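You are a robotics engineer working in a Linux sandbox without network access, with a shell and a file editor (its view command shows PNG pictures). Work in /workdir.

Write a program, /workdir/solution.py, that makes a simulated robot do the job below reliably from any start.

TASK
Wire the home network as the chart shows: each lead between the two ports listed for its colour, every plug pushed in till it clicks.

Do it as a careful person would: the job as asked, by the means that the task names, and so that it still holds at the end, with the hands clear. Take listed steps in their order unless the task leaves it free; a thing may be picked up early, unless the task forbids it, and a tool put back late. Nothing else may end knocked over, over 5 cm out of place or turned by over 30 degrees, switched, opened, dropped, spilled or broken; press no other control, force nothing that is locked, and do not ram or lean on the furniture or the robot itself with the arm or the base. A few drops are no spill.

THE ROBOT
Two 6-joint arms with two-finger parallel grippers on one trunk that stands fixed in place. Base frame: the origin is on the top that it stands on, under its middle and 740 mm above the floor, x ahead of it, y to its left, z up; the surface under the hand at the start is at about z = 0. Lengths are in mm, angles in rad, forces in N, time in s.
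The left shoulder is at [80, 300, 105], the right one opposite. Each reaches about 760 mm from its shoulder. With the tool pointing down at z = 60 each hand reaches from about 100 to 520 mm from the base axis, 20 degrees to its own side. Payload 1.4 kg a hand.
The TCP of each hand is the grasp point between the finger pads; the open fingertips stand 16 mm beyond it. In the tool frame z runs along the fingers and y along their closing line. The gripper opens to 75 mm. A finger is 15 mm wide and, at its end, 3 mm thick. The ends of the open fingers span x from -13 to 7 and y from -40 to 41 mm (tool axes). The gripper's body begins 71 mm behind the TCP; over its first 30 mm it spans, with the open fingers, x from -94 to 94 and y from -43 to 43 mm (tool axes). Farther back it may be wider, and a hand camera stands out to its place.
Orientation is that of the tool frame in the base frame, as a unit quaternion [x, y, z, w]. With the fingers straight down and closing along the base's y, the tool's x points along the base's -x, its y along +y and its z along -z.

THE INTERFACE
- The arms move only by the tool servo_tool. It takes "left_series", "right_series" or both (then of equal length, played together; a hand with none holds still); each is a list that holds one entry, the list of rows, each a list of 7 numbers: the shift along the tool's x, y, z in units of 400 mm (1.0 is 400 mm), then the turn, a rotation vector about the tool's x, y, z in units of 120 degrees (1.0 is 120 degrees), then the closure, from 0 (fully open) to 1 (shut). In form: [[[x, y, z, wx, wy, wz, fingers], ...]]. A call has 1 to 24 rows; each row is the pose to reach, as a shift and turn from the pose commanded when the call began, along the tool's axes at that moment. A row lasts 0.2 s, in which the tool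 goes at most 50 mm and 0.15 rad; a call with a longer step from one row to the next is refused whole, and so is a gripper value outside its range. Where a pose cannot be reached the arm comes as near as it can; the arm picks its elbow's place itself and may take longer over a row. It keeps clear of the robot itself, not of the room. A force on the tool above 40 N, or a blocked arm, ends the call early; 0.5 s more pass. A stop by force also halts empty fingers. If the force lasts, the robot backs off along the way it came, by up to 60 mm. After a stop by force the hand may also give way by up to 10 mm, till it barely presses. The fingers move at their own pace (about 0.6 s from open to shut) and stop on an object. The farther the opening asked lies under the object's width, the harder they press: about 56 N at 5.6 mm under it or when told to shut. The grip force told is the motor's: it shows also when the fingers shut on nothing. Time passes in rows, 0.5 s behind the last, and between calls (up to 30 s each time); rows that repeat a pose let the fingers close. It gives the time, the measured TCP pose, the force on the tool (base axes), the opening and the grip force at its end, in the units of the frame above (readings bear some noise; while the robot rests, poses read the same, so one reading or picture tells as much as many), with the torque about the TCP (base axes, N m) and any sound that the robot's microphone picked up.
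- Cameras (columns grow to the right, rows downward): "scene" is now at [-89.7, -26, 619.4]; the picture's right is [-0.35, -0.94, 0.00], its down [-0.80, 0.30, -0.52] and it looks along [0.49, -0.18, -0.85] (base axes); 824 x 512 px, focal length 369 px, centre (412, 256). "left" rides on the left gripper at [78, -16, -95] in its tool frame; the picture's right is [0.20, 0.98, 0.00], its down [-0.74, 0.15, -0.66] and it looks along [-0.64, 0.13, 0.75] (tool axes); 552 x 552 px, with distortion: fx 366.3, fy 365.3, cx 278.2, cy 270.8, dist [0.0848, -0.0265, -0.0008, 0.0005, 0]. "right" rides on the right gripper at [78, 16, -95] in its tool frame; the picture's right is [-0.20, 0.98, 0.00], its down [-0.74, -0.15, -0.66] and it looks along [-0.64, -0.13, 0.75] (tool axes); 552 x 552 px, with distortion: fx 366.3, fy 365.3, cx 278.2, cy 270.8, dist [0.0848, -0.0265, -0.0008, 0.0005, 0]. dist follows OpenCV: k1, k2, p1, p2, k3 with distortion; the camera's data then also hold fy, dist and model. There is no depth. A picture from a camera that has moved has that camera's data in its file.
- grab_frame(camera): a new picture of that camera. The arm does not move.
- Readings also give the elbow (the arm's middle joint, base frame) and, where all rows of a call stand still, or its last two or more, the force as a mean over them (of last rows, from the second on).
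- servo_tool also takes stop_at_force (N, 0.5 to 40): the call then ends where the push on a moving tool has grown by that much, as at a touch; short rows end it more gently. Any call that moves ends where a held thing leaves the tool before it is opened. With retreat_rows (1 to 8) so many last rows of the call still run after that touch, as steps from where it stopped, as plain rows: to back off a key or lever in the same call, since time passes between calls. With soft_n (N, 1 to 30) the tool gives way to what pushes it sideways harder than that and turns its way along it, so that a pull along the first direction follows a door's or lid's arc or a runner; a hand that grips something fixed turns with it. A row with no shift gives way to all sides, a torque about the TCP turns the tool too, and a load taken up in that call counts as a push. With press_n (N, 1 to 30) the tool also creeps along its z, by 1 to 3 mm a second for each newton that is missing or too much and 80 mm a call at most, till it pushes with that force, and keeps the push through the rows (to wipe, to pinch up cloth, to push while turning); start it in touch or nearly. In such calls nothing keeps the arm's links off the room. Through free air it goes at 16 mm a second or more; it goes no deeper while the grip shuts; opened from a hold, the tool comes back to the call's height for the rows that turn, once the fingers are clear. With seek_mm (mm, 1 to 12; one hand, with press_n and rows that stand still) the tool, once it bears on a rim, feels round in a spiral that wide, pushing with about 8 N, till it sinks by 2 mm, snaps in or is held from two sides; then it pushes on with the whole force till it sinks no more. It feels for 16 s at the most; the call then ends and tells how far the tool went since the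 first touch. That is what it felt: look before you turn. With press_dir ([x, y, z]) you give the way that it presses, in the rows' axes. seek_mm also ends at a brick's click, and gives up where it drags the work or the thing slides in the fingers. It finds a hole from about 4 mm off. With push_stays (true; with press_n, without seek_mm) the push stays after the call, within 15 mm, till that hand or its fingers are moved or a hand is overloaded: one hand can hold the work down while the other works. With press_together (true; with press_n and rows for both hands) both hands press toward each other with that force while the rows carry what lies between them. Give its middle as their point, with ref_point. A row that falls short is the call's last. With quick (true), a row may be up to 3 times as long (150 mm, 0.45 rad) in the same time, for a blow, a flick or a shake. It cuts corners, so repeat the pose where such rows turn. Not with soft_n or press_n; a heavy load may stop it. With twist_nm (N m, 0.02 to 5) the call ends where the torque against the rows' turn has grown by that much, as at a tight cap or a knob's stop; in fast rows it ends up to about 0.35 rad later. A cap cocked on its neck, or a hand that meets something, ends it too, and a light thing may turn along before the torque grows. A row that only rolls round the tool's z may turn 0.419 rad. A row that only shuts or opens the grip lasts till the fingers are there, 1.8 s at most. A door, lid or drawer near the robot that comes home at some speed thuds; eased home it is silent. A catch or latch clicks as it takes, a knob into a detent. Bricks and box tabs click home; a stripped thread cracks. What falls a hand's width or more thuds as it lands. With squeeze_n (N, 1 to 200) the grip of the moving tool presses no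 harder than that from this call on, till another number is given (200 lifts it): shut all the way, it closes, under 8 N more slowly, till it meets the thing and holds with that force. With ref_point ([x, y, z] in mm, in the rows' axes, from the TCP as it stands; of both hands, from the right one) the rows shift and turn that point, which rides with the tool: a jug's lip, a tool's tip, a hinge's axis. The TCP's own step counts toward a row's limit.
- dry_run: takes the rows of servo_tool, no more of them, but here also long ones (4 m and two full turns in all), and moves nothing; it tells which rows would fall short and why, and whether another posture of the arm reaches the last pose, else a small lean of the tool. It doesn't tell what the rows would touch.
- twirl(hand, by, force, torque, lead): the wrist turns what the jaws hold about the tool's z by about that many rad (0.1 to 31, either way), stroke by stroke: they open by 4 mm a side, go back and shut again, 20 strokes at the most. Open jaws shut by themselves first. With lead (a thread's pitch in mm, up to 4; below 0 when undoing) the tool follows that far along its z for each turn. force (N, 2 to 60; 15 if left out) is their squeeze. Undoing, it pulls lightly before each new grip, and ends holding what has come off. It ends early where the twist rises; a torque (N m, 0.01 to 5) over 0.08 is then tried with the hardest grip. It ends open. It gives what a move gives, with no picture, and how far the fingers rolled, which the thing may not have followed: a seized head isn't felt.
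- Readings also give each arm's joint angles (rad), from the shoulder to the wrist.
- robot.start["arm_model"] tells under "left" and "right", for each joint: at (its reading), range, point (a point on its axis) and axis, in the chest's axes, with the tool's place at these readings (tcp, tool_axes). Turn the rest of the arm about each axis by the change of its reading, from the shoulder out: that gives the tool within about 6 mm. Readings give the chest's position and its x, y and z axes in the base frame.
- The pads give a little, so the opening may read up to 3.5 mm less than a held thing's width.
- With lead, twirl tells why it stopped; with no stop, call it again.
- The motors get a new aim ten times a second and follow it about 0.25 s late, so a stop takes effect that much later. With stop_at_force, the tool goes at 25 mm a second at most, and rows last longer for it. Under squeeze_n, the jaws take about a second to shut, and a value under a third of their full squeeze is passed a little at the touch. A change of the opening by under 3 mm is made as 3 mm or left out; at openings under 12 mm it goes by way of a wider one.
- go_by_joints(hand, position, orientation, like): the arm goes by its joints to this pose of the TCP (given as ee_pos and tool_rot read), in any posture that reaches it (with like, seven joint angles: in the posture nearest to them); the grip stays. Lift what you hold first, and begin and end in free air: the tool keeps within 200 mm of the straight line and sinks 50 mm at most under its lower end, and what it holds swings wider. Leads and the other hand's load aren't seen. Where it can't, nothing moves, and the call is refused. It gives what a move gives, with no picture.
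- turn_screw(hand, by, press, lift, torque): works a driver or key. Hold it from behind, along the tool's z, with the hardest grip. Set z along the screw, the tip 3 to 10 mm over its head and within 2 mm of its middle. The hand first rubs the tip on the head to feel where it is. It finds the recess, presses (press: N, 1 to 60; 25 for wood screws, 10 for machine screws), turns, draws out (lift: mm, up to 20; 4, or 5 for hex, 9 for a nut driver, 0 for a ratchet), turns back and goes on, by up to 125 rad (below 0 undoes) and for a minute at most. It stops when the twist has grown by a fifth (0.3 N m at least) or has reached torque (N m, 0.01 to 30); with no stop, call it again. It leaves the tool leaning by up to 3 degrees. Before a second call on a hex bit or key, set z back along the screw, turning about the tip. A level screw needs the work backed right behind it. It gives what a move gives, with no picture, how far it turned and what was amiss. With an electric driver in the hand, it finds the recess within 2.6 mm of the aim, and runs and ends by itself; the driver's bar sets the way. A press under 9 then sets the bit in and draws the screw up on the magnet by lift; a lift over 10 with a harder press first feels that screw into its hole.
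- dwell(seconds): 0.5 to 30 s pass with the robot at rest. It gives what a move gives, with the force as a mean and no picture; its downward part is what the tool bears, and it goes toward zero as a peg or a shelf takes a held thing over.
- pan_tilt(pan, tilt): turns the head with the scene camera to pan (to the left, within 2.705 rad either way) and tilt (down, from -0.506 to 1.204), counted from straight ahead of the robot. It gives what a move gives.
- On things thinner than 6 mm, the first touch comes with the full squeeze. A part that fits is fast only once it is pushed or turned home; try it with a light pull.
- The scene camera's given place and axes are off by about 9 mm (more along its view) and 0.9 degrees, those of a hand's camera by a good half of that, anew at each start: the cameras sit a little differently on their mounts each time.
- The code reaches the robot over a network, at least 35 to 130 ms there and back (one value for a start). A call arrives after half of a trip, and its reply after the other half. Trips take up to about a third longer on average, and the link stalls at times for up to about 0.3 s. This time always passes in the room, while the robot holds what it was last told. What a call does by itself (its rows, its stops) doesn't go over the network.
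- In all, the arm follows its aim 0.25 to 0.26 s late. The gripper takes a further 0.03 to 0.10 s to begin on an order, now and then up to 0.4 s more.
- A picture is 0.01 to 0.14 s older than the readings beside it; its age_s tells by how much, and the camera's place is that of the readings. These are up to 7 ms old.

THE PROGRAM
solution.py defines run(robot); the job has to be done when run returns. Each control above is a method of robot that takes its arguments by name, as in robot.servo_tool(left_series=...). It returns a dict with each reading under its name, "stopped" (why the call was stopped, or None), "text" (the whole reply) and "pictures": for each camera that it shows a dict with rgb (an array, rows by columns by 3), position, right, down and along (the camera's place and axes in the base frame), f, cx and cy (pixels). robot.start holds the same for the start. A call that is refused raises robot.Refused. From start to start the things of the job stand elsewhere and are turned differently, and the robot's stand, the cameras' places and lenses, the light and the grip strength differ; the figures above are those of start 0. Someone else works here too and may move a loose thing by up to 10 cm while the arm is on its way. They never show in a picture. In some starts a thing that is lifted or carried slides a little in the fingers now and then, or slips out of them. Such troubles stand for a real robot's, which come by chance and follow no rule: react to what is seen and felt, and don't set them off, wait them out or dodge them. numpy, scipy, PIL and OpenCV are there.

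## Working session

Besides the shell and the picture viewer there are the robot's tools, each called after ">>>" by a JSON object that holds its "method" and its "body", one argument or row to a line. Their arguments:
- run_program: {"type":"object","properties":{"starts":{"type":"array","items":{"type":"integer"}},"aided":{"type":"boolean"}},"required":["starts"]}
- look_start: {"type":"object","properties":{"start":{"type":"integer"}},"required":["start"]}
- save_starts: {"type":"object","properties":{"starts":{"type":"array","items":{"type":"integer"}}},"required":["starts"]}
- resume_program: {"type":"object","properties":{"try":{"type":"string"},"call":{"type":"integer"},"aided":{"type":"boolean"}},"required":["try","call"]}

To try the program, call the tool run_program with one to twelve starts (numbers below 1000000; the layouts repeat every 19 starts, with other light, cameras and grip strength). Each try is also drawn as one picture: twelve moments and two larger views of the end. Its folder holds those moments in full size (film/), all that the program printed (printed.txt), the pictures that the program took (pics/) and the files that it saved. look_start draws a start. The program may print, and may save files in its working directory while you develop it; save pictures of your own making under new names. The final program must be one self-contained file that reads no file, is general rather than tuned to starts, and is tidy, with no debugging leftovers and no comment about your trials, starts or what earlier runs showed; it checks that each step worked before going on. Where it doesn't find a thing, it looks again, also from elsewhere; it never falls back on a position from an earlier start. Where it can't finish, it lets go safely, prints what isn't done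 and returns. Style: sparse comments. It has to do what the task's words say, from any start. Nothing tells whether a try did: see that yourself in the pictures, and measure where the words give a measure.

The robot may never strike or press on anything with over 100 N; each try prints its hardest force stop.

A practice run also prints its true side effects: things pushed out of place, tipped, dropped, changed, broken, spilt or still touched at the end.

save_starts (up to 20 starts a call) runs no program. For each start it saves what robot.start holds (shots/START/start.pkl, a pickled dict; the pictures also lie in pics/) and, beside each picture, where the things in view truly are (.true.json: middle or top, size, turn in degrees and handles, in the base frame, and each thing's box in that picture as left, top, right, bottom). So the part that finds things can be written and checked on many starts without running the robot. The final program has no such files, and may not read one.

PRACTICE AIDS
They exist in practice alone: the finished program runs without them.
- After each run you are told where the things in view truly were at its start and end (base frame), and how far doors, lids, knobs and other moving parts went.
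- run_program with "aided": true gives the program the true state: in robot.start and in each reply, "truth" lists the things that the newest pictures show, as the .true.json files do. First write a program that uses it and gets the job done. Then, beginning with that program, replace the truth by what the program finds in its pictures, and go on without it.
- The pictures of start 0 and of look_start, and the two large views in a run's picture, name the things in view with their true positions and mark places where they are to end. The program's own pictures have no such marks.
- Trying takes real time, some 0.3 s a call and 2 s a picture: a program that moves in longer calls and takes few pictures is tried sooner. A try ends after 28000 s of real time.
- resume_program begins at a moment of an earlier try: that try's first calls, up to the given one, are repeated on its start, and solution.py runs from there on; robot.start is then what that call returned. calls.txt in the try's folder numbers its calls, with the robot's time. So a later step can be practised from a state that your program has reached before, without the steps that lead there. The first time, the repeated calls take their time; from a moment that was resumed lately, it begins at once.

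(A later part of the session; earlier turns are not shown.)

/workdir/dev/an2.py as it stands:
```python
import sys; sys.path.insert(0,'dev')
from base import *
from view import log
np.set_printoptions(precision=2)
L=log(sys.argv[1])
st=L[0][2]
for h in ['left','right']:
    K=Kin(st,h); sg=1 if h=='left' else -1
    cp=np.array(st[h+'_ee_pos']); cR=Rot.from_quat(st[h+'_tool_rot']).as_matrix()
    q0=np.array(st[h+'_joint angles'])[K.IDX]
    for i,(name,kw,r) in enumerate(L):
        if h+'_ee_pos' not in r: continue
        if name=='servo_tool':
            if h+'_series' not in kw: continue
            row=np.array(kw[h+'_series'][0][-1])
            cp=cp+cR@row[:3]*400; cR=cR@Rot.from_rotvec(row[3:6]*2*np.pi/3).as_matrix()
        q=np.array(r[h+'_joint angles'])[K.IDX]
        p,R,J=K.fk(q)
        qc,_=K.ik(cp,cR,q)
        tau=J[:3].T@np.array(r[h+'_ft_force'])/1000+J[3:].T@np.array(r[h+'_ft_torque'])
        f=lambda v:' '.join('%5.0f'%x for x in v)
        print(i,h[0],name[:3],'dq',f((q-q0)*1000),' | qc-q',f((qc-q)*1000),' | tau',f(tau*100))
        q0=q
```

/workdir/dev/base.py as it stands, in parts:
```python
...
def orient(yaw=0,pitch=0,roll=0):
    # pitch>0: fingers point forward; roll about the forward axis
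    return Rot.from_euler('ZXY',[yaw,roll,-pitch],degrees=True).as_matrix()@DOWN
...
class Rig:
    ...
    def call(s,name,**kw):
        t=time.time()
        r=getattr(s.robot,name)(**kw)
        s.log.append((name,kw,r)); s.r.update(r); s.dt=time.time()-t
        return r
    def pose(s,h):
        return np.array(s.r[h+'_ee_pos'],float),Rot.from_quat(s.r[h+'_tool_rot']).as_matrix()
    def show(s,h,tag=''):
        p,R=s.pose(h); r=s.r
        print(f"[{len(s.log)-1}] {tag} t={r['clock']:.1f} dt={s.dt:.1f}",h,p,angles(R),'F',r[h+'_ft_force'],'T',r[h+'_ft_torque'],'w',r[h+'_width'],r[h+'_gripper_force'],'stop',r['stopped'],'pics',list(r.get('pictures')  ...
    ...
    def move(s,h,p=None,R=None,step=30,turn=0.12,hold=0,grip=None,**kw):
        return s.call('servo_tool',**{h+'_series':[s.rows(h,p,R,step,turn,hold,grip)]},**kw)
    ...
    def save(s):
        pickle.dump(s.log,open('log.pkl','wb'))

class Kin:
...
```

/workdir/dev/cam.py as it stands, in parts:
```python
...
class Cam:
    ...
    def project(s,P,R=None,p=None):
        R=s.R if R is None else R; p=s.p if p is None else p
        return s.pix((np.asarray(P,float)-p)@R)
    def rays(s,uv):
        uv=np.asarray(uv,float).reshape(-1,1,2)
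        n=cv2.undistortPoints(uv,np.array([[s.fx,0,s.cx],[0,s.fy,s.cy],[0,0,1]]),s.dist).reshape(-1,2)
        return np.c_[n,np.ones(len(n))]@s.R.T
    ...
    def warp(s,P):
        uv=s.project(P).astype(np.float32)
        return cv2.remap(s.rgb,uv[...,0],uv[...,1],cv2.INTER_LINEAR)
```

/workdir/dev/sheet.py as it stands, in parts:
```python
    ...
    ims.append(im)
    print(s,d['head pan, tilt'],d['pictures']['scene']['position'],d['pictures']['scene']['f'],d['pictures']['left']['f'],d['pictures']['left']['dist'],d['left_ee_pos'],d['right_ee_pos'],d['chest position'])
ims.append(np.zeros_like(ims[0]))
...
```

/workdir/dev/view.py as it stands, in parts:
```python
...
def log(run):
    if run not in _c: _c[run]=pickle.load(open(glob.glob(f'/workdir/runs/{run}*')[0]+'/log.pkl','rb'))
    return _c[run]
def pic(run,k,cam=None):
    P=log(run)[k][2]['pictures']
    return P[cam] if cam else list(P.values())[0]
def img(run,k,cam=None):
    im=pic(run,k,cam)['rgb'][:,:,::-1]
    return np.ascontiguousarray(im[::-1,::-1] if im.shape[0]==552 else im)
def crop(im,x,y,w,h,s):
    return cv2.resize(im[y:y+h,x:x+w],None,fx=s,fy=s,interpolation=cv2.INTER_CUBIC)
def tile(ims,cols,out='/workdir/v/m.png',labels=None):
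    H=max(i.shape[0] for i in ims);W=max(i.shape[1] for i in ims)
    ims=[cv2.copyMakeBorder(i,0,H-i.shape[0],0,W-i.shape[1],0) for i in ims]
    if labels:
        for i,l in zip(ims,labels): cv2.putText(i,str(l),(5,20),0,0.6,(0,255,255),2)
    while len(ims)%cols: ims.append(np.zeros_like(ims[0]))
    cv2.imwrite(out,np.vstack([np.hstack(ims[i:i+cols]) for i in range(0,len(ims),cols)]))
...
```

>>> {"method": "run_program", "body": {
  "starts": [0]
}}

```text
start 0: the program ran to its end; ended at 66 s after 102 calls; force stops 0; side effects: none; picture: runs/005_start0/film.png
truly, at the start (base frame, mm): red patch lead middle [334.0, 148.0, 3.0]; red plug middle [429.0, 173.0, 6.0], turned -87.0 degrees; red plug middle [431.0, 133.0, 6.0], turned -87.0 degrees; yellow patch lead middle [327.0, 272.0, 3.0]; yellow plug middle [419.0, 305.0, 6.0], turned -83.0 degrees; yellow plug middle [424.0, 265.0, 6.0], turned -83.0 degrees; green patch lead middle [349.0, -147.0, 3.0]; green plug middle [441.0, -82.0, 6.0], turned -65.0 degrees; green plug middle [458.0, -118.0, 6.0], turned -65.0 degrees; orange patch lead middle [284.0, 70.0, 3.0]; orange plug middle [396.0, 84.0, 6.0], turned -93.0 degrees; orange plug middle [394.0, 44.0, 6.0], turned -93.0 degrees; blue patch lead middle [275.0, 3.0, 3.0]; blue plug middle [388.0, 8.0, 6.0], turned -98.0 degrees; blue plug middle [383.0, -32.0, 6.0], turned -98.0 degrees; pink patch lead middle [210.0, -282.0, 3.0]
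truly, at the end (base frame, mm): red patch lead middle [334.0, 148.0, 3.0]; red plug middle [429.0, 173.0, 6.0], turned -87.0 degrees; red plug middle [431.0, 133.0, 6.0], turned -87.0 degrees; yellow patch lead middle [327.0, 272.0, 3.0]; yellow plug middle [419.0, 305.0, 6.0], turned -83.0 degrees; yellow plug middle [424.0, 265.0, 6.0], turned -83.0 degrees; green patch lead middle [349.0, -147.0, 3.0]; green plug middle [441.0, -82.0, 6.0], turned -65.0 degrees; green plug middle [458.0, -118.0, 6.0], turned -65.0 degrees; orange patch lead middle [284.0, 70.0, 3.0]; orange plug middle [396.0, 84.0, 6.0], turned -93.0 degrees; orange plug middle [394.0, 44.0, 6.0], turned -93.0 degrees; blue patch lead middle [275.0, 3.0, 3.0]; blue plug middle [388.0, 8.0, 6.0], turned -98.0 degrees; blue plug middle [383.0, -32.0, 6.0], turned -98.0 degrees; pink patch lead middle [210.0, -282.0, 3.0]
```

```bash
cd /workdir; python3 dev/an2.py 005 | grep ' l '
```

```text
0 l sta dq     0     0     0     0     0     0  | qc-q     1     1    -1     1    -0     1  | tau    -7    -6    -9    -4     1    -1
1 l ser dq   514   -40   199  -480   173   484  | qc-q     2    17     4   -15    13     3  | tau   -17   -28    38    59     5   -13
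2 l dwe dq     0     0     0     0     0     0  | qc-q     2    17     4   -15    13     3  | tau   -15     7    63    61     3   -11
4 l ser dq     1     3     0     0     5     1  | qc-q     6    19     9   -10    13     7  | tau    -4   -50   -13    19    -5    -3
6 l ser dq     4     4     1     0     3     7  | qc-q     7    20    13    -5    15     5  | tau   -13   -99   -75    -7     1    -9
8 l ser dq     2     3     9     0     2     0  | qc-q    10    22     9     0    18    10  | tau   -29  -106   -82   -11    10    -6
10 l ser dq     8     7     2     0    11     9  | qc-q     7    20    12     5    12     6  | tau   -37   -75   -46     0    12    -8
12 l ser dq     2     4     5     0     0     2  | qc-q    10    21    12    10    17     9  | tau     7   -74   -60   -15    -1    -6
14 l ser dq     9     3     9     2     7     3  | qc-q     6    23     8    13    15    11  | tau   -18   -99   -76   -13     5    -9
16 l ser dq     3    11    -2     9     7     6  | qc-q     8    17    15     9    13    10  | tau   -43   -69   -24    16    15    -8
18 l ser dq     6     2     4     5     7     7  | qc-q     7    20    16     9    11     8  | tau   -42   -84   -63   -11    14    -5
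20 l ser dq     5     7     8     5     3     3  | qc-q     7    18    13     9    13    10  | tau    11   -55   -19    17    -6    -3
22 l ser dq     5     1     6     4     7     9  | qc-q     7    22    12    10    11     6  | tau   -21   -69   -36     5     9    -6
24 l dwe dq     0     0     1     0     0     0  | qc-q     7    22    11    10    11     6  | tau   -31   -88   -50     7    10    -8
25 l ser dq    -2     2     0     0     0     0  | qc-q     4    15     6     5     6     1  | tau   -21   -17    21    29     8    -7
27 l ser dq    -2     0     0     0     0     0  | qc-q     1    10     1     0     1    -4  | tau    12     6     8     2   -10     3
29 l ser dq    -3     0     0     0     0     0  | qc-q    -1     5    -4    -5    -4    -9  | tau   -20     1    62    60     6    -5
31 l ser dq     0    -2     0    -4    -2    -7  | qc-q    -6     2    -9    -6    -7    -7  | tau    23   -10   -13    -4    -9    10
33 l ser dq    -9     0     0    -3    -2    -4  | qc-q    -2    -3   -14    -8   -10    -8  | tau    24    32    10    -7    -9     7
35 l ser dq    -1     0    -1    -2    -3    -7  | qc-q    -6    -8   -18   -11   -12    -6  | tau    -0    69    87    39    -1     4
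37 l ser dq    -2     0    -9     0    -2    -1  | qc-q    -9   -13   -14   -16   -15   -10  | tau    10    82   104    51    -1     3
39 l ser dq    -7     0    -7    -3   -10    -9  | qc-q    -7   -18   -12   -18   -10    -6  | tau    46   121   115    35   -20     7
41 l ser dq    -2     0    -2    -2     0     0  | qc-q   -10   -23   -15   -21   -15   -11  | tau    25    85    77    24   -10     3
43 l ser dq   -10     0    -7    -9    -9   -11  | qc-q    -5   -28   -13   -17   -11    -5  | tau     8    87    45    -7    -1     3
45 l ser dq    -6    -3    -3    -5    -7    -1  | qc-q    -4   -30   -15   -17    -9    -9  | tau    35    78    11   -33   -11     9
47 l ser dq     0    -7    -2   -11     0    -2  | qc-q    -9   -28   -18   -11   -14   -12  | tau    24    84    55     3   -10     5
49 l ser dq    -7    -2   -11     0    -9    -9  | qc-q    -7   -31   -12   -16   -10    -8  | tau    19   117    81     7    -8     9
51 l ser dq    -3    -9    -3    -7    -1     0  | qc-q    -9   -27   -14   -14   -14   -13  | tau    19    77    33    -8    -5     7
53 l ser dq    -7    -1    -7    -5    -6   -12  | qc-q    -7   -31   -12   -14   -13    -6  | tau    41    73    32    -8   -13     8
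55 l ser dq    -7   -14     2   -10    -7     0  | qc-q    -5   -22   -19    -9   -11   -11  | tau    50    98    51    -7   -16     6
57 l dwe dq     0     0     0     0    -1     0  | qc-q    -5   -22   -19    -9   -10   -11  | tau    22   114    67     2     0     1
58 l ser dq     0     0     0     0     1     0  | qc-q     0   -17   -14    -4    -6    -6  | tau    10    36   -12   -30    -4    10
60 l ser dq     5     0    -2     1     0     0  | qc-q     0   -12    -7     0    -1    -1  | tau    -8    78    81    28    -5     2
62 l ser dq     0     1     2     0     0     2  | qc-q     5    -8    -4     5     4     2  | tau   -14    34    -7   -29     5     1
64 l ser dq     4     0     0     2     2     0  | qc-q     6    -3     1     8     7     7  | tau   -12    11    30    17     4    -2
66 l ser dq     5     0     0     4     0     8  | qc-q     6     2     6     9    12     4  | tau   -21   -12    -9    -4     6    -7
68 l ser dq     2     0     3     0     2     0  | qc-q     9     7     8    14    15     9  | tau    -2   -70  -131   -87    -5     7
70 l ser dq     7     0     4     5     3     7  | qc-q     7    12     9    14    17     7  | tau    -7   -72   -62   -18     1    -3
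72 l ser dq     5     0    10     2     9     2  | qc-q     7    17     4    17    13    10  | tau    -0   -68   -82   -40    -5     2
74 l ser dq     2     0     0     7     2     7  | qc-q    10    22     9    15    16     8  | tau   -27   -67   -66   -24    10    -7
76 l ser dq     8     4     7     5     7     2  | qc-q     7    23     7    15    14    11  | tau   -22   -91   -31    21     5   -11
78 l ser dq     6    10     0     9     5     9  | qc-q     6    18    12    11    14     7  | tau   -18   -51   -26     2     7    -9
80 l ser dq     5     0     9     1     7     1  | qc-q     6    23     8    15    12    11  | tau   -61   -99   -66    -5    22    -7
82 l dwe dq     0     0     0     0     0     0  | qc-q     6    23     8    15    12    11  | tau   -24   -68   -67   -22    10    -3
83 l ser dq   -89   -61   -66   -76   -68   -75  | qc-q    -5   -16   -26    -9   -20   -14  | tau     1   101    58     4     3     7
84 l dwe dq     0     0    -2     0    -7    -5  | qc-q    -5   -16   -24    -9   -13    -9  | tau    28   121   126    54    -8     6
85 l dwe dq     0     0     0     0     0     0  | qc-q    -5   -16   -24    -9   -13    -9  | tau    20    88    72    18    -5     7
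86 l dwe dq     0     0     0     0     0     0  | qc-q    -5   -16   -24    -9   -13    -9  | tau    -0    83    97    48     5    -2
88 l ser dq    85    65    73    73    66    75  | qc-q    10    19     3    18    21    16  | tau   -18   -80   -43     6     7    -8
89 l dwe dq     0     0     0     2     4     5  | qc-q    10    19     3    16    17    11  | tau    -5   -60   -48   -10    -3    -6
90 l dwe dq     0     0     0     0     0     0  | qc-q    10    19     3    16    17    11  | tau   -15   -57   -31     5     2    -5
91 l dwe dq     0     0     0     0     0     0  | qc-q    10    19     3    16    17    11  | tau   -11   -39   -23    -2     2    -6
93 l ser dq   -85   -61   -87   -68   -68   -76  | qc-q    -5   -20   -10   -16   -15   -13  | tau    -3    92    58     5     6     2
94 l dwe dq     0     0     2    -2    -2    -4  | qc-q    -5   -20   -12   -14   -13    -9  | tau    41    38   -17   -35   -11    14
95 l dwe dq     0     0     0     0     0     0  | qc-q    -5   -20   -12   -14   -13    -9  | tau    23    62    13   -18    -6    11
96 l dwe dq     0     0     0     0     0     0  | qc-q    -5   -20   -12   -14   -13    -9  | tau    16    42     5   -15    -2     3
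98 l ser dq    94    64    80    68    72    80  | qc-q     1    16     8    18    15    11  | tau   -15   -88   -68   -15     4    -6
99 l dwe dq     0     0     0     2     3     4  | qc-q     1    16     8    16    12     7  | tau   -34   -50   -38   -11    10    -5
100 l dwe dq     0     0     0     0     0     0  | qc-q     1    16     8    16    12     7  | tau    11   -59   -43    -8    -8    -2
101 l dwe dq     0     0     0     0     0     0  | qc-q     1    16     8    16    12     7  | tau   -28   -82   -77   -27     8    -5
```

```bash
cd /workdir; cat > solution.py <<'E'
import sys,os
sys.path.insert(0,'/workdir/dev')
from base import *
def run(robot):
    g=Rig(robot); h='left'
    K=Kin(robot.start,h)
    cp,cR=g.pose(h)
    def cmove(p,R,n=1,hold=2,**kw):
        nonlocal cp,cR
        d=cR.T@(p-cp); w=Rot.from_matrix(cR.T@R).as_rotvec()
        rows=[[*(d*k/n/400),*(w*k/n/(2*np.pi/3)),1.0] for k in range(1,n+1)]
        rows+= [rows[-1]]*hold
        r=g.call('servo_tool',left_series=[[[float(x) for x in r] for r in rows]],**kw); cp,cR=p,R
        g.show(h)
        if r['stopped']: print(r['text'])
        return r
    cmove(np.array([430,298,70.]),orient(0,20),6)
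    cmove(np.array([460,298,52.]),orient(0,20),6); g.call('grab_frame',camera=h)
    for i in range(14):
        r=cmove(cp+[8,0,0],cR); 
        if i%3==1: g.call('grab_frame',camera=h)
        if r['stopped']: break
    g.call('grab_frame',camera=h)
    cmove(np.array([430,298,70.]),orient(0,20),6);g.call('grab_frame',camera=h)
    g.save()
E
```

```text
(no output)
```

>>> {"method": "run_program", "body": {
  "starts": [0]
}}

```text
start 0: the program ran to its end; ended at 24 s after 25 calls; force stops 0; side effects: none; picture: runs/006_start0/film.png
truly, at the start (base frame, mm): red patch lead middle [334.0, 148.0, 3.0]; red plug middle [429.0, 173.0, 6.0], turned -87.0 degrees; red plug middle [431.0, 133.0, 6.0], turned -87.0 degrees; yellow patch lead middle [327.0, 272.0, 3.0]; yellow plug middle [419.0, 305.0, 6.0], turned -83.0 degrees; yellow plug middle [424.0, 265.0, 6.0], turned -83.0 degrees; green patch lead middle [349.0, -147.0, 3.0]; green plug middle [441.0, -82.0, 6.0], turned -65.0 degrees; green plug middle [458.0, -118.0, 6.0], turned -65.0 degrees; orange patch lead middle [284.0, 70.0, 3.0]; orange plug middle [396.0, 84.0, 6.0], turned -93.0 degrees; orange plug middle [394.0, 44.0, 6.0], turned -93.0 degrees; blue patch lead middle [275.0, 3.0, 3.0]; blue plug middle [388.0, 8.0, 6.0], turned -98.0 degrees; blue plug middle [383.0, -32.0, 6.0], turned -98.0 degrees; pink patch lead middle [210.0, -282.0, 3.0]
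truly, at the end (base frame, mm): red patch lead middle [334.0, 148.0, 3.0]; red plug middle [429.0, 173.0, 6.0], turned -87.0 degrees; red plug middle [431.0, 133.0, 6.0], turned -87.0 degrees; yellow patch lead middle [327.0, 272.0, 3.0]; yellow plug middle [419.0, 305.0, 6.0], turned -83.0 degrees; yellow plug middle [424.0, 265.0, 6.0], turned -83.0 degrees; green patch lead middle [349.0, -147.0, 3.0]; green plug middle [441.0, -82.0, 6.0], turned -65.0 degrees; green plug middle [458.0, -118.0, 6.0], turned -65.0 degrees; orange patch lead middle [284.0, 70.0, 3.0]; orange plug middle [396.0, 84.0, 6.0], turned -93.0 degrees; orange plug middle [394.0, 44.0, 6.0], turned -93.0 degrees; blue patch lead middle [275.0, 3.0, 3.0]; blue plug middle [388.0, 8.0, 6.0], turned -98.0 degrees; blue plug middle [383.0, -32.0, 6.0], turned -98.0 degrees; pink patch lead middle [210.0, -282.0, 3.0]
[1]  t=2.2 dt=1.3 left [428.8 294.4  64.4] [-0.02 18.53 -0.81] F [5.6, -0.5, 1.0] T [-0.04, 0.08, 0.02] w 0.0 41.8 stop None pics []
[2]  t=4.4 dt=1.2 left [451.4 294.2  52.4] [-0.13 19.23 -0.79] F [-5.4, -0.3, -0.7] T [-0.06, 0.07, 0.0] w 0.0 41.0 stop None pics []
[4]  t=5.7 dt=0.7 left [462.2 294.1  53.2] [-0.12 19.92 -0.68] F [-6.5, 0.0, -1.5] T [-0.04, 0.0, 0.04] w 0.0 41.0 stop None pics []
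[5]  t=6.9 dt=0.8 left [473.  294.2  53.9] [-0.14 20.62 -0.79] F [-5.9, -0.4, -1.0] T [-0.1, -0.04, 0.01] w 0.0 40.6 stop None pics []
[7]  t=8.2 dt=0.7 left [475.2 294.5  54.6] [-0.14 19.45 -0.79] F [-7.1, -1.2, -0.4] T [-0.07, -0.08, 0.03] w 0.0 41.2 stop None pics []
[8]  t=9.3 dt=0.7 left [475.4 294.5  55.1] [-0.22 17.72 -0.66] F [-9.4, -1.3, 1.0] T [-0.06, -0.09, 0.0] w 0.0 40.8 stop None pics []
[9]  t=10.5 dt=0.7 left [475.4 294.4  55.5] [-0.21 15.99 -0.67] F [-11.8, -1.3, 0.5] T [-0.07, -0.11, 0.02] w 0.0 40.6 stop None pics []
[11]  t=11.8 dt=0.7 left [475.9 294.3  56. ] [-0.2  14.25 -0.67] F [-12.8, -1.0, 2.3] T [0.03, -0.12, 0.0] w 0.0 41.0 stop None pics []
[12]  t=13.0 dt=0.8 left [476.1 294.3  56.5] [-0.19 12.52 -0.67] F [-14.6, -0.4, 2.3] T [-0.1, -0.12, 0.06] w 0.0 40.9 stop None pics []
[13]  t=14.2 dt=0.7 left [476.5 294.5  56.9] [-0.18 10.91 -0.67] F [-15.0, -0.3, 3.4] T [-0.05, -0.16, 0.0] w 0.0 41.0 stop None pics []
[15]  t=15.5 dt=0.7 left [476.7 294.5  57.4] [-0.17  8.95 -0.68] F [-16.6, -1.4, 3.9] T [-0.04, -0.17, 0.02] w 0.0 40.8 stop None pics []
[16]  t=16.7 dt=0.7 left [476.8 294.6  58.1] [-0.16  7.45 -0.68] F [-18.0, 0.1, 3.8] T [-0.06, -0.15, 0.02] w 0.0 40.9 stop None pics []
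[17]  t=17.9 dt=0.7 left [477.1 294.7  58.6] [-0.26  5.5  -0.68] F [-19.4, -0.6, 3.8] T [-0.02, -0.19, 0.0] w 0.0 41.0 stop None pics []
[19]  t=19.1 dt=0.7 left [477.6 294.4  58.8] [-0.25  3.9  -0.57] F [-20.8, -1.1, 3.3] T [-0.08, -0.16, 0.01] w 0.0 41.6 stop None pics []
[20]  t=20.3 dt=0.7 left [478.  294.7  59.4] [-0.24  1.95 -0.57] F [-21.6, -0.4, 3.8] T [-0.1, -0.15, 0.0] w 0.0 41.1 stop None pics []
[21]  t=21.5 dt=0.7 left [478.3 294.8  59.9] [-0.34 -0.11 -0.57] F [-24.7, -0.8, 2.9] T [-0.05, -0.14, 0.02] w 0.0 41.1 stop None pics []
[24]  t=23.9 dt=1.3 left [430.1 295.9  67. ] [-0.23 19.   -0.66] F [5.3, -0.7, 0.9] T [-0.06, 0.08, 0.01] w 0.0 40.8 stop None pics []
```

```bash
cd /workdir; python3 dev/an2.py 006 | grep ' l '; cd dev; python3 view.py 006 4 0.7 1-40
```

```text
0 l sta dq     0     0     0     0     0     0  | qc-q     1     1    -1     1    -0     1  | tau    -7    -6    -9    -4     1    -1
1 l ser dq     0  -180   436  -591     5     0  | qc-q    -4   -20     8   -12    11    -7  | tau    13   -49  -186  -131   -10     6
2 l ser dq    -1    86   -61   -35     0    -2  | qc-q    -4    20   -24   -10    11    -5  | tau    15    61   189   140   -12     3
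4 l ser dq     0    30   -42     0     0     0  | qc-q    -4    20   -24     2    11    -5  | tau    -0    91   237   163    -4     5
5 l ser dq     0    27   -42     1     0     0  | qc-q    -4    23   -25    13    11    -5  | tau    19    65   198   142   -17     6
7 l ser dq     0    27   -42    37    -2     0  | qc-q    -4    26   -27   -10    13    -5  | tau    51    44   210   164   -27    10
8 l ser dq     0    28   -47    49     0    -1  | qc-q    -4    29   -26   -44    13    -4  | tau    60    -2   233   215   -29     8
9 l ser dq     0    27   -47    49     0     0  | qc-q    -4    34   -26   -77    12    -5  | tau    59    27   309   274   -30    10
11 l ser dq     0    32   -51    52     0     0  | qc-q    -4    34   -25  -111    12    -5  | tau    49   -40   284   296   -17     4
12 l ser dq     0    30   -50    49     0     0  | qc-q    -4    37   -27  -142    12    -5  | tau    19   -32   329   342   -18    10
13 l ser dq     0    27   -46    45     0    -2  | qc-q    -5    44   -35  -167    12    -3  | tau    21   -79   302   349   -13     2
15 l ser dq     0    37   -59    56     0     0  | qc-q    -5    42   -32  -201    12    -3  | tau    66   -93   325   390   -31     9
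16 l ser dq     0    32   -51    47     0    -2  | qc-q    -5    46   -41  -224    12    -1  | tau     4   -81   360   429    -8     3
17 l ser dq     0    38   -64    60     0     0  | qc-q    -5    47   -42  -258    12    -1  | tau    36   -80   382   461   -16     3
19 l ser dq     0    35   -56    49     0    -2  | qc-q    -5    52   -55  -279    12     1  | tau    57   -51   421   498   -30     7
20 l ser dq    -2    45   -75    64     0     0  | qc-q    -3    50   -55  -311    12     1  | tau    27   -68   415   520   -20     2
21 l ser dq     0    49   -84    70     0     0  | qc-q    -3    48   -54  -344    12     1  | tau    43   -19   486   592   -22     6
24 l ser dq    -2  -551   810  -592     0     2  | qc-q     1   -19    15   -13    13     0  | tau    23   -44  -173  -123   -16     6
```

View /workdir/v/m.png

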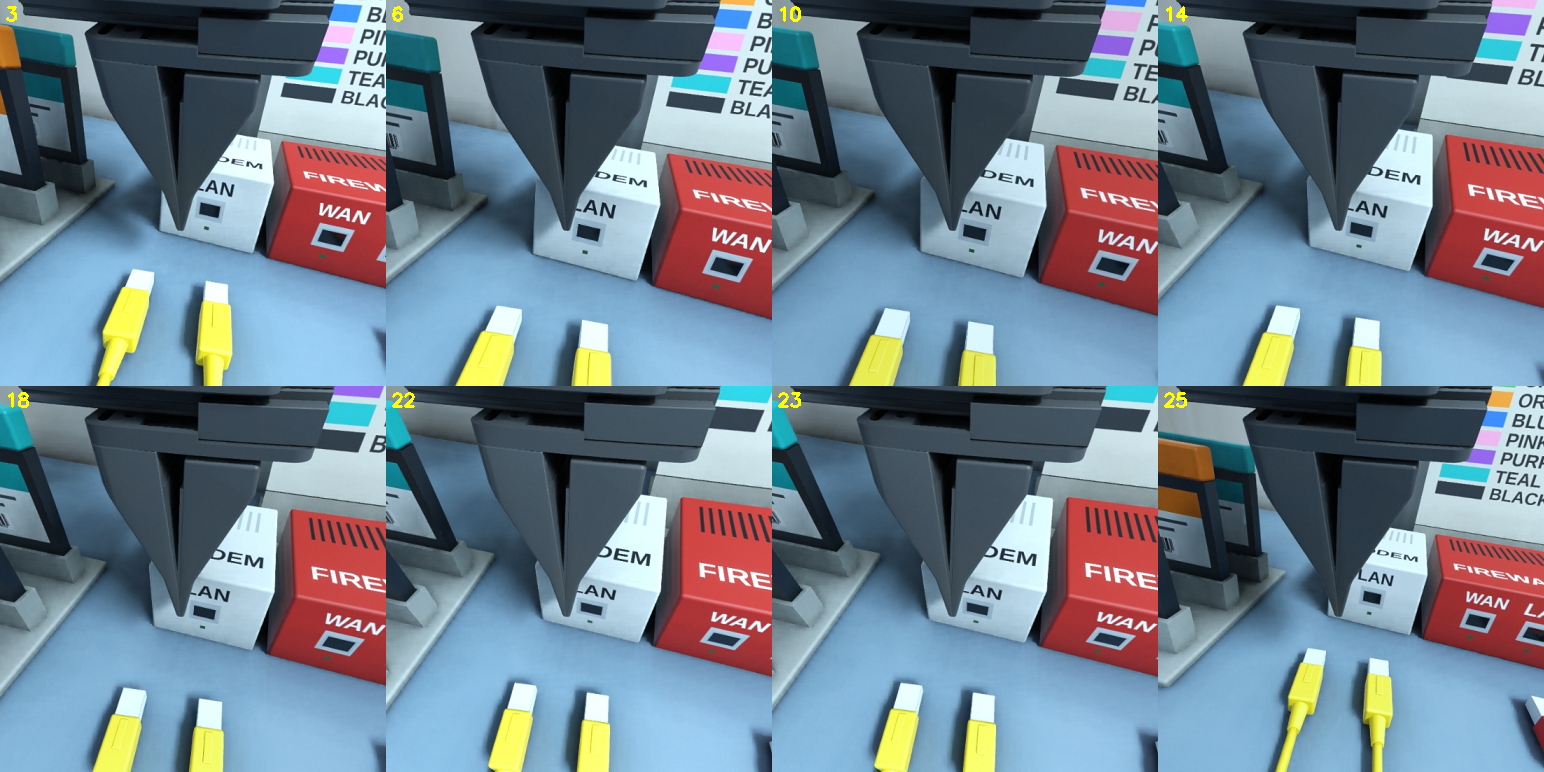

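```bash
cd /workdir/dev; python3 - <<'E'
from view import *
from cam import *
np.set_printoptions(precision=2,suppress=True,linewidth=200)
ims=[]
for s in range(19):
    d=pickle.load(open(f'../shots/{s}/start.pkl','rb'))
    o=[]
    for h in ['left','right']:
        c=Cam(d['pictures'][h]);R=Rot.from_quat(d[h+'_tool_rot']).as_matrix();p=np.array(d[h+'_ee_pos'])
        o+=[R.T@(c.p-p),R.T@c.R[:,2]]
        if s<6:
            uv=c.project(p+np.array([[0,37.5,16],[0,-37.5,16]])@R.T)
            for u in uv:
                x,y=int(u[0])-40,int(u[1])-50
                im=crop(c.rgb[:,:,::-1],x,y,80,80,2.5);cv2.circle(im,(100,125),3,(0,0,255),-1);ims.append(im)
    print(s,*o, set(tuple(t['size']) for t in __import__('json').load(open(f'../shots/{s}/pics/000_scene.true.json'))['things'] if 'size' in t))
tile(ims,8)
E
python3 -c "
import cv2
im=cv2.imread('/workdir/runs/006_start0/film.png');print(im.shape)"
```

```text
0 [ 79.58 -16.38 -94.93] [-0.64  0.13  0.75] [ 77.16  16.14 -94.59] [-0.64 -0.14  0.76] {(14.0, 12.0, 49.0)}
1 [ 79.56 -16.38 -95.42] [-0.64  0.13  0.76] [ 77.19  16.39 -94.58] [-0.64 -0.13  0.75] {(14.0, 12.0, 49.0)}
2 [ 79.24 -15.99 -95.23] [-0.64  0.13  0.75] [ 77.24  16.44 -94.51] [-0.64 -0.13  0.75] {(14.0, 12.0, 49.0)}
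3 [ 79.92 -15.97 -94.95] [-0.64  0.13  0.75] [ 77.31  16.4  -94.81] [-0.64 -0.13  0.76] {(14.0, 12.0, 49.0)}
4 [ 79.41 -16.25 -95.27] [-0.64  0.13  0.75] [ 76.96  16.15 -94.82] [-0.64 -0.13  0.75] {(14.0, 12.0, 49.0)}
5 [ 79.76 -16.2  -95.02] [-0.64  0.13  0.75] [ 77.01  16.58 -94.85] [-0.64 -0.13  0.76] {(14.0, 12.0, 49.0)}
6 [ 79.54 -16.28 -95.04] [-0.64  0.13  0.75] [ 77.37  16.35 -94.86] [-0.64 -0.13  0.75] {(14.0, 12.0, 49.0)}
7 [ 79.55 -16.28 -95.15] [-0.64  0.13  0.75] [ 77.3   16.4  -94.56] [-0.64 -0.13  0.75] {(14.0, 12.0, 49.0)}
8 [ 79.55 -16.19 -95.39] [-0.64  0.13  0.75] [ 77.21  16.4  -94.66] [-0.64 -0.13  0.75] {(14.0, 12.0, 49.0)}
9 [ 79.38 -16.29 -95.16] [-0.64  0.13  0.75] [ 77.19  16.39 -94.68] [-0.64 -0.13  0.75] {(14.0, 12.0, 49.0)}
10 [ 79.47 -16.01 -94.86] [-0.64  0.13  0.75] [ 77.47  16.25 -94.71] [-0.64 -0.13  0.75] {(14.0, 12.0, 49.0)}
11 [ 79.42 -16.23 -95.02] [-0.64  0.13  0.75] [ 77.42  16.34 -94.58] [-0.64 -0.13  0.75] {(14.0, 12.0, 49.0)}
12 [ 79.12 -16.23 -94.92] [-0.64  0.13  0.75] [ 77.34  15.96 -95.  ] [-0.64 -0.13  0.75] {(14.0, 12.0, 49.0)}
13 [ 79.8  -16.52 -94.97] [-0.64  0.14  0.75] [ 77.11  16.1  -95.02] [-0.64 -0.13  0.75] {(14.0, 12.0, 49.0)}
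14 [ 79.41 -16.12 -95.14] [-0.64  0.13  0.75] [ 77.19  16.19 -94.69] [-0.64 -0.13  0.75] {(14.0, 12.0, 49.0)}
15 [ 79.61 -16.13 -94.96] [-0.64  0.13  0.75] [ 77.29  16.02 -94.72] [-0.64 -0.13  0.75] {(14.0, 12.0, 49.0)}
16 [ 79.42 -16.14 -95.05] [-0.64  0.13  0.75] [ 77.31  15.79 -94.99] [-0.64 -0.13  0.75] {(14.0, 12.0, 49.0)}
17 [ 81.02 -16.46 -94.18] [-0.64  0.13  0.75] [ 77.06  15.96 -94.5 ] [-0.64 -0.13  0.76] {(14.0, 12.0, 49.0)}
18 [ 79.57 -16.1  -95.34] [-0.64  0.13  0.75] [ 77.41  16.3  -94.71] [-0.64 -0.13  0.75] {(14.0, 12.0, 49.0)}
(1000, 1280, 3)
```

View /workdir/v/m.png

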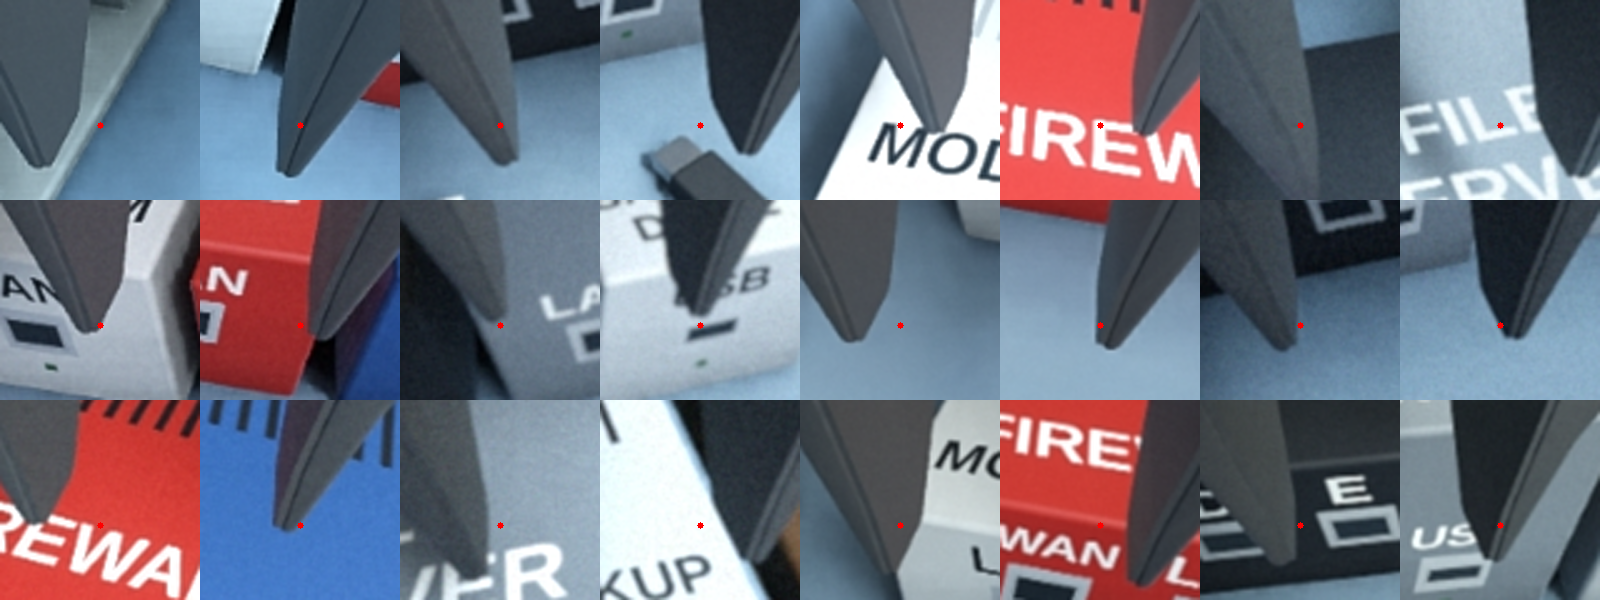

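View /workdir/runs/006_start0/film.png

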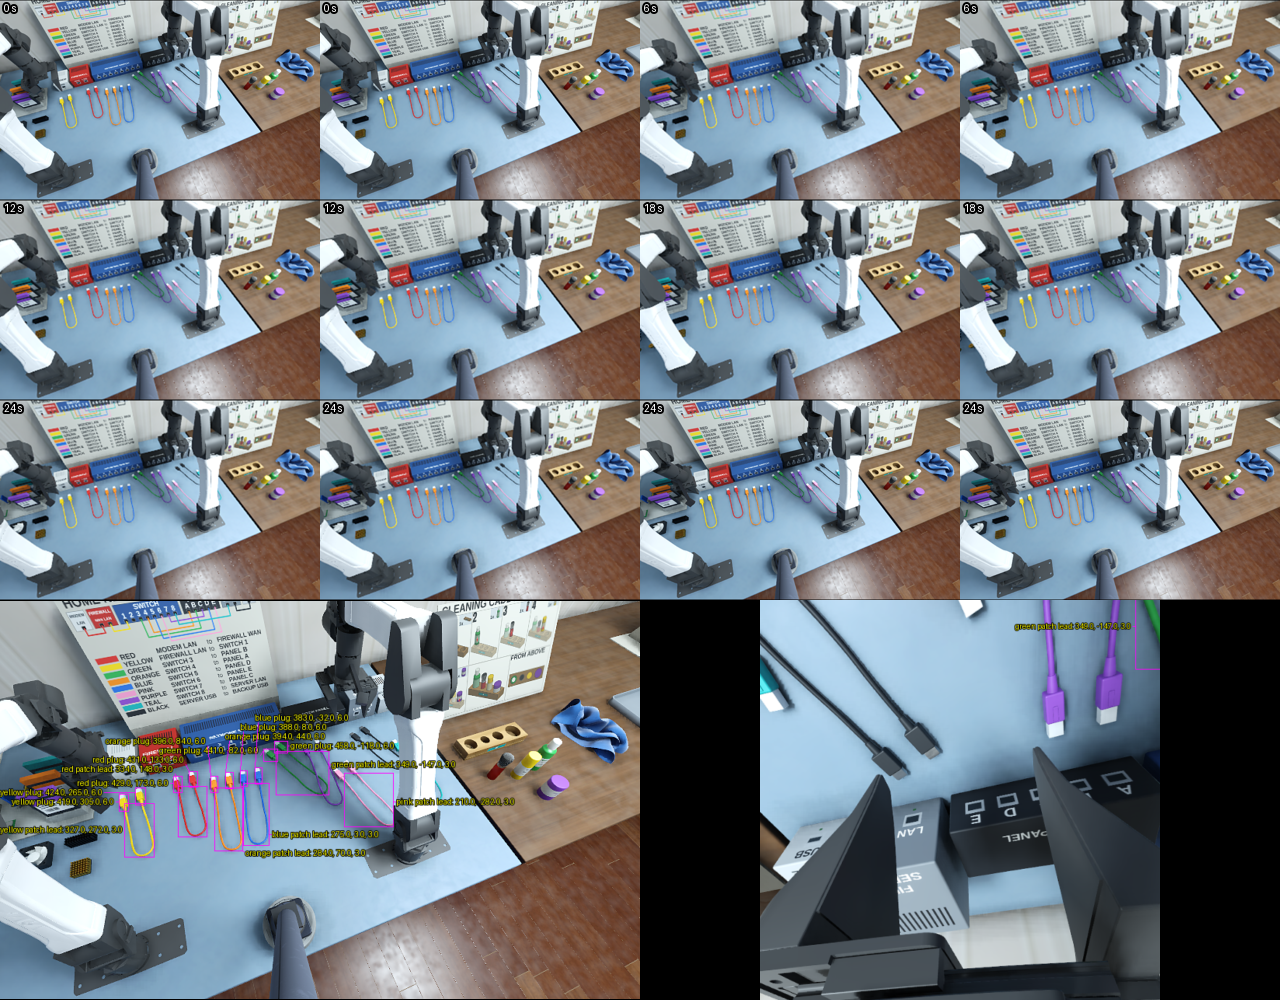

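```bash
cd /workdir; cat > solution.py <<'E'
import sys,os
sys.path.insert(0,'/workdir/dev')
from base import *
def run(robot):
    g=Rig(robot)
    for h,sg in [('left',1),('right',-1)]:
        g.move(h,[300,sg*300,160],orient(0,0))
        g.move(h,[130,sg*130,110],orient(-sg*90,-10),hold=3);g.show(h)
        for c in [0,.35,.7,1]:
            g.grip[h]=c
            g.call('servo_tool',**{h+'_series':[[[0,0,0,0,0,0,c]]*3]});g.call('grab_frame',camera=h)
        g.call('pan_tilt',pan=sg*.5,tilt=1.1);g.call('grab_frame',camera='scene')
        g.move(h,[300,sg*300,160],orient(0,0))
    g.move('left',[300,100,100],orient(0,0));g.call('pan_tilt',pan=0,tilt=.9);g.call('grab_frame',camera='scene')
    g.move('left',[300,100,100],orient(0,0),grip=0,hold=4);g.call('grab_frame',camera='scene')
    g.move('left',[300,100,100],orient(-90,0),grip=0,hold=4);g.call('grab_frame',camera='scene')
    g.save()
E
```

```text
(no output)
```

>>> {"method": "run_program", "body": {
  "starts": [0]
}}

```text
start 0: the program ran to its end; ended at 42 s after 33 calls; force stops 0; side effects: none; picture: runs/007_start0/film.png
truly, at the start (base frame, mm): red patch lead middle [334.0, 148.0, 3.0]; red plug middle [429.0, 173.0, 6.0], turned -87.0 degrees; red plug middle [431.0, 133.0, 6.0], turned -87.0 degrees; yellow patch lead middle [327.0, 272.0, 3.0]; yellow plug middle [419.0, 305.0, 6.0], turned -83.0 degrees; yellow plug middle [424.0, 265.0, 6.0], turned -83.0 degrees; green patch lead middle [349.0, -147.0, 3.0]; green plug middle [441.0, -82.0, 6.0], turned -65.0 degrees; green plug middle [458.0, -118.0, 6.0], turned -65.0 degrees; orange patch lead middle [284.0, 70.0, 3.0]; orange plug middle [396.0, 84.0, 6.0], turned -93.0 degrees; orange plug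 middle [394.0, 44.0, 6.0], turned -93.0 degrees; blue patch lead middle [275.0, 3.0, 3.0]; blue plug middle [388.0, 8.0, 6.0], turned -98.0 degrees; blue plug middle [383.0, -32.0, 6.0], turned -98.0 degrees; pink patch lead middle [210.0, -282.0, 3.0]
truly, at the end (base frame, mm): red patch lead middle [334.0, 148.0, 3.0]; red plug middle [429.0, 173.0, 6.0], turned -87.0 degrees; yellow patch lead middle [327.0, 272.0, 3.0]; yellow plug middle [419.0, 305.0, 6.0], turned -83.0 degrees; yellow plug middle [424.0, 265.0, 6.0], turned -83.0 degrees; green patch lead middle [349.0, -147.0, 3.0]; green plug middle [441.0, -82.0, 6.0], turned -65.0 degrees; green plug middle [458.0, -118.0, 6.0], turned -65.0 degrees; orange patch lead middle [284.0, 70.0, 3.0]; orange plug middle [396.0, 84.0, 6.0], turned -93.0 degrees; orange plug middle [394.0, 44.0, 6.0], turned -93.0 degrees; blue patch lead middle [275.0, 3.0, 3.0]; blue plug middle [388.0, 8.0, 6.0], turned -98.0 degrees; blue plug middle [383.0, -32.0, 6.0], turned -98.0 degrees; pink patch lead middle [210.0, -282.0, 3.0]; pink plug middle [312.0, -235.0, 6.0], turned -76.0 degrees
[2]  t=5.4 dt=2.0 left [122.1 140.7 112.2] [-89.31 -11.45  -1.15] F [-0.2, 3.6, -2.3] T [0.05, 0.03, 0.05] w 74.9 0.1 stop None pics []
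[15]  t=21.6 dt=2.1 right [ 122.7 -137.3  110.7] [ 89.46 -10.55   0.6 ] F [-0.1, -0.8, 1.0] T [-0.01, -0.03, -0.03] w 74.9 0.1 stop None pics []
```

```bash
cd /workdir/dev; python3 - <<'E'
from view import *
L=log('007')
ks=[k for k in range(1,len(L)) if L[k][2].get('pictures')];print(ks,[(L[k-1][2].get('left_width'),L[k-1][2].get('right_width')) for k in ks])
g=lambda im:(255*(im/255.)**.6).astype(np.uint8)
a=[crop(g(img('007',k)),0,0,552,380,1.45) for k in (4,8,10)]
s=[crop(g(img('007',k)),180,0,260,360,1.02) for k in ks[-3:]]
tile(a+[np.hstack(s)],2)
E
```

```text
[4, 6, 8, 10, 12, 17, 19, 21, 23, 25, 29, 31, 33] [(74.9, 74.9), (49.0, 74.9), (23.1, 74.9), (0.0, 74.9), (0.0, 74.9), (0.0, 74.9), (0.0, 49.0), (0.0, 23.1), (0.0, 0.0), (0.0, 0.0), (0.0, 0.0), (74.9, 0.0), (74.9, 0.0)]
```

View /workdir/v/m.png

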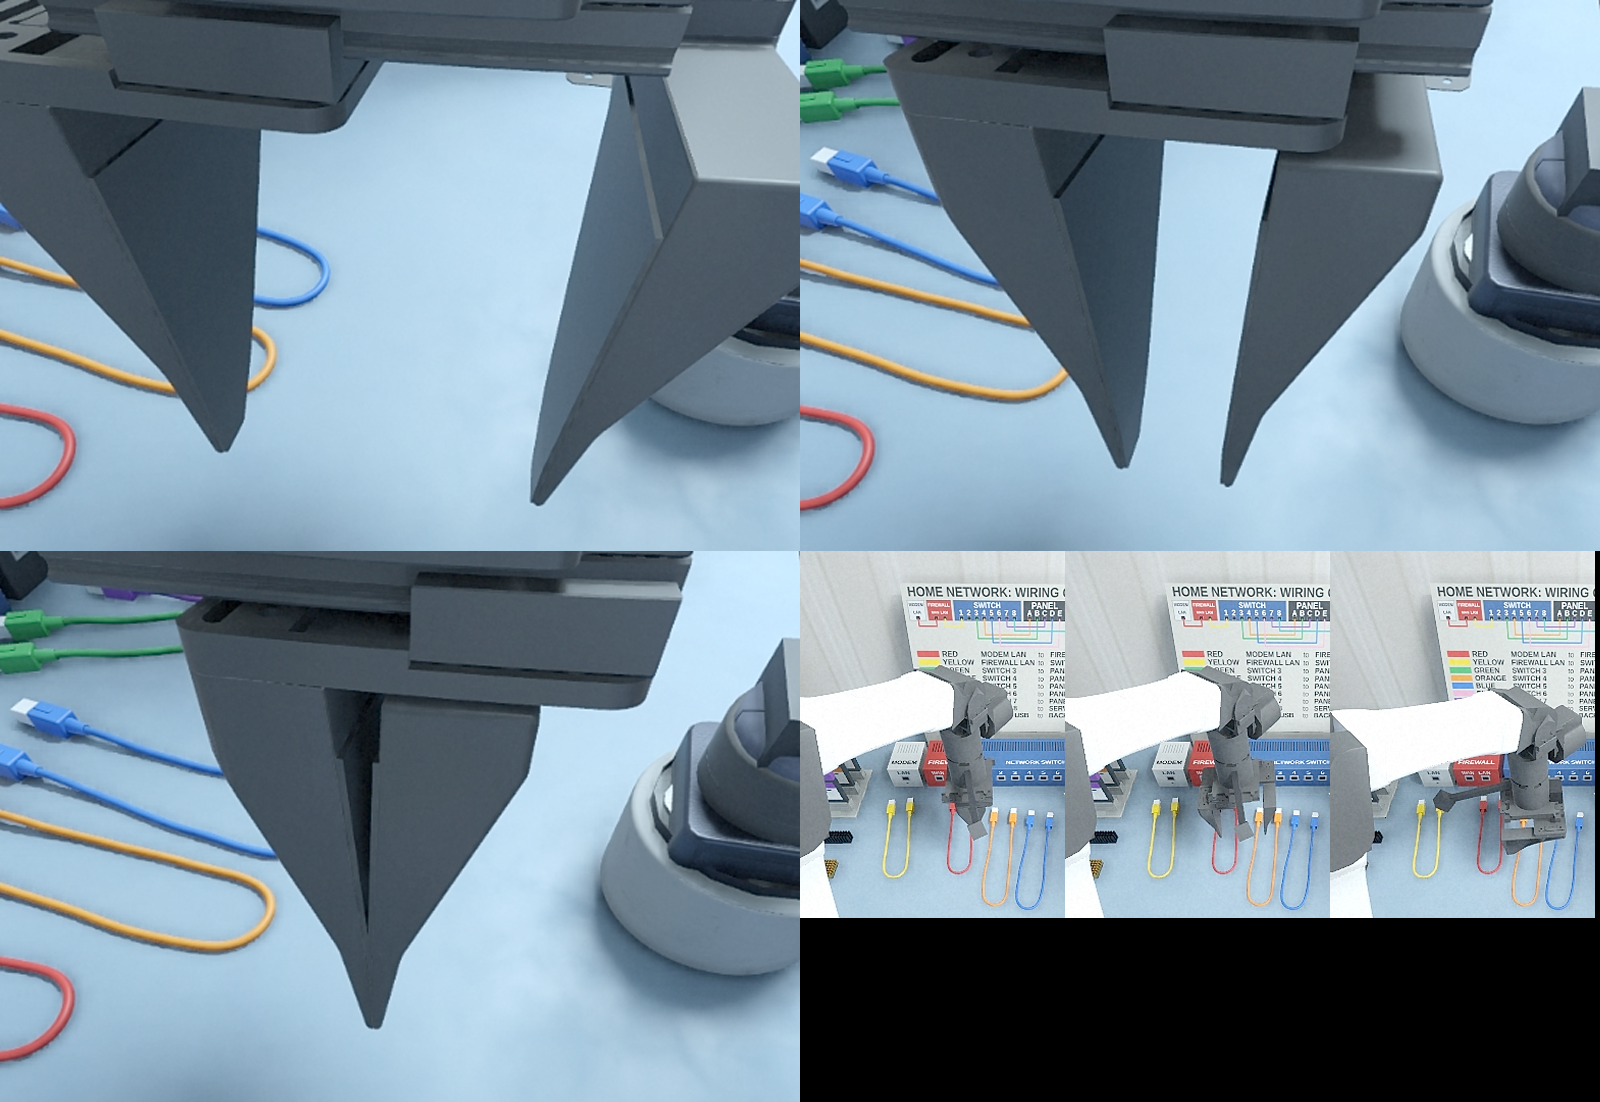

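```bash
cd /workdir/dev; python3 - <<'E'
from view import *
from cam import *
np.set_printoptions(precision=1,suppress=True,linewidth=200)
L=log('007')
c=Cam(pic('007',4)); r=L[3][2]
R=Rot.from_quat(r['left_tool_rot']).as_matrix();p=np.array(r['left_ee_pos'])
c.p=R.T@(c.p-p);c.R=R.T@c.R;print(c.p,c.R.round(3).tolist())
def tri(sg,obs):
    A=np.zeros((3,3));b=np.zeros(3)
    for w,(u,v) in obs:
        d=c.rays([((u+.5)/1.45-.5,(v+.5)/1.45-.5)])[0];d/=np.linalg.norm(d);M=np.eye(3)-np.outer(d,d)
        A+=M;b+=M@(c.p-[0,sg*w/2,0])
    return np.linalg.solve(A,b)
for n,sg,obs in [('L tip out',1,[(74.9,(219,451)),(23.1,(318,467)),(0,(366,476))]),('L tip in',1,[(74.9,(229,450)),(23.1,(328,466)),(0,(374,477))]),
 ('R tip in',-1,[(74.9,(531,501)),(23.1,(422,484)),(0,(374,477))]),('R tip out',-1,[(74.9,(540,503)),(23.1,(432,485)),(0,(382,477))]),
 ('L far knee',1,[(74.9,(244,420)),(23.1,(339,435))]),('L near top',1,[(74.9,(91,180)),(23.1,(257,198))]),('R near top',-1,[(74.9,(660,240)),(23.1,(465,220)),(0,(372,211))]),
 ('L out knee',1,[(23.1,(283,400)),(0,(335,397))]),('R out knee',-1,[(74.9,(597,437)),(23.1,(464,413)),(0,(398,409))]),('L out up',1,[(23.1,(115,190)),(0,(217,206))]),('R out up',-1,[(23.1,(624,228)),(0,(527,224))])]:
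    print(n,tri(sg,obs))
ims=[]
for k,sg,w in [(4,1,74.9),(4,-1,74.9),(6,1,49),(8,1,23.1)]:
    c.rgb=Cam(pic('007',k)).rgb
    z,x=np.meshgrid(np.arange(-70,30,.2),np.arange(40,-40,-.2),indexing='ij')
    im=c.warp(np.stack([x,0*x+sg*w/2-3,z],-1))[:,:,::-1].copy();im=(255*(im/255.)**.6).astype(np.uint8)
    for A in range(-70,50,10):
        u=int((40-A)/.2); cv2.line(im,(u,490),(u,500),(0,0,255)); cv2.putText(im,str(A),(u-10,488),0,.35,(0,0,255))
        v=int((A+70)/.2); cv2.line(im,(0,v),(10,v),(0,0,255)); cv2.putText(im,str(A),(10,v+3),0,.35,(0,0,255))
    ims.append(im)
tile(ims,4)
E
```

```text
[ 79.7 -16.3 -95.2] [[-0.201, 0.739, -0.643], [-0.98, -0.152, 0.132], [0.0, 0.656, 0.754]]
L tip out [10.9  5.4 12.7]
L tip in [ 9.7  3.5 13.7]
R tip in [ 9.7  3.4 13.8]
R tip out [ 9.6  1.2 13.7]
L far knee [-0.5  3.7 13.8]
L near top [ 10.7   7.  -55.6]
R near top [ 12.6   0.3 -57. ]
L out knee [  9.9  11.  -11.5]
R out knee [ 12.1  -3.4 -16.1]
L out up [ 30.4  13.3 -65.8]
R out up [ 15.2 -20.  -59.2]
```

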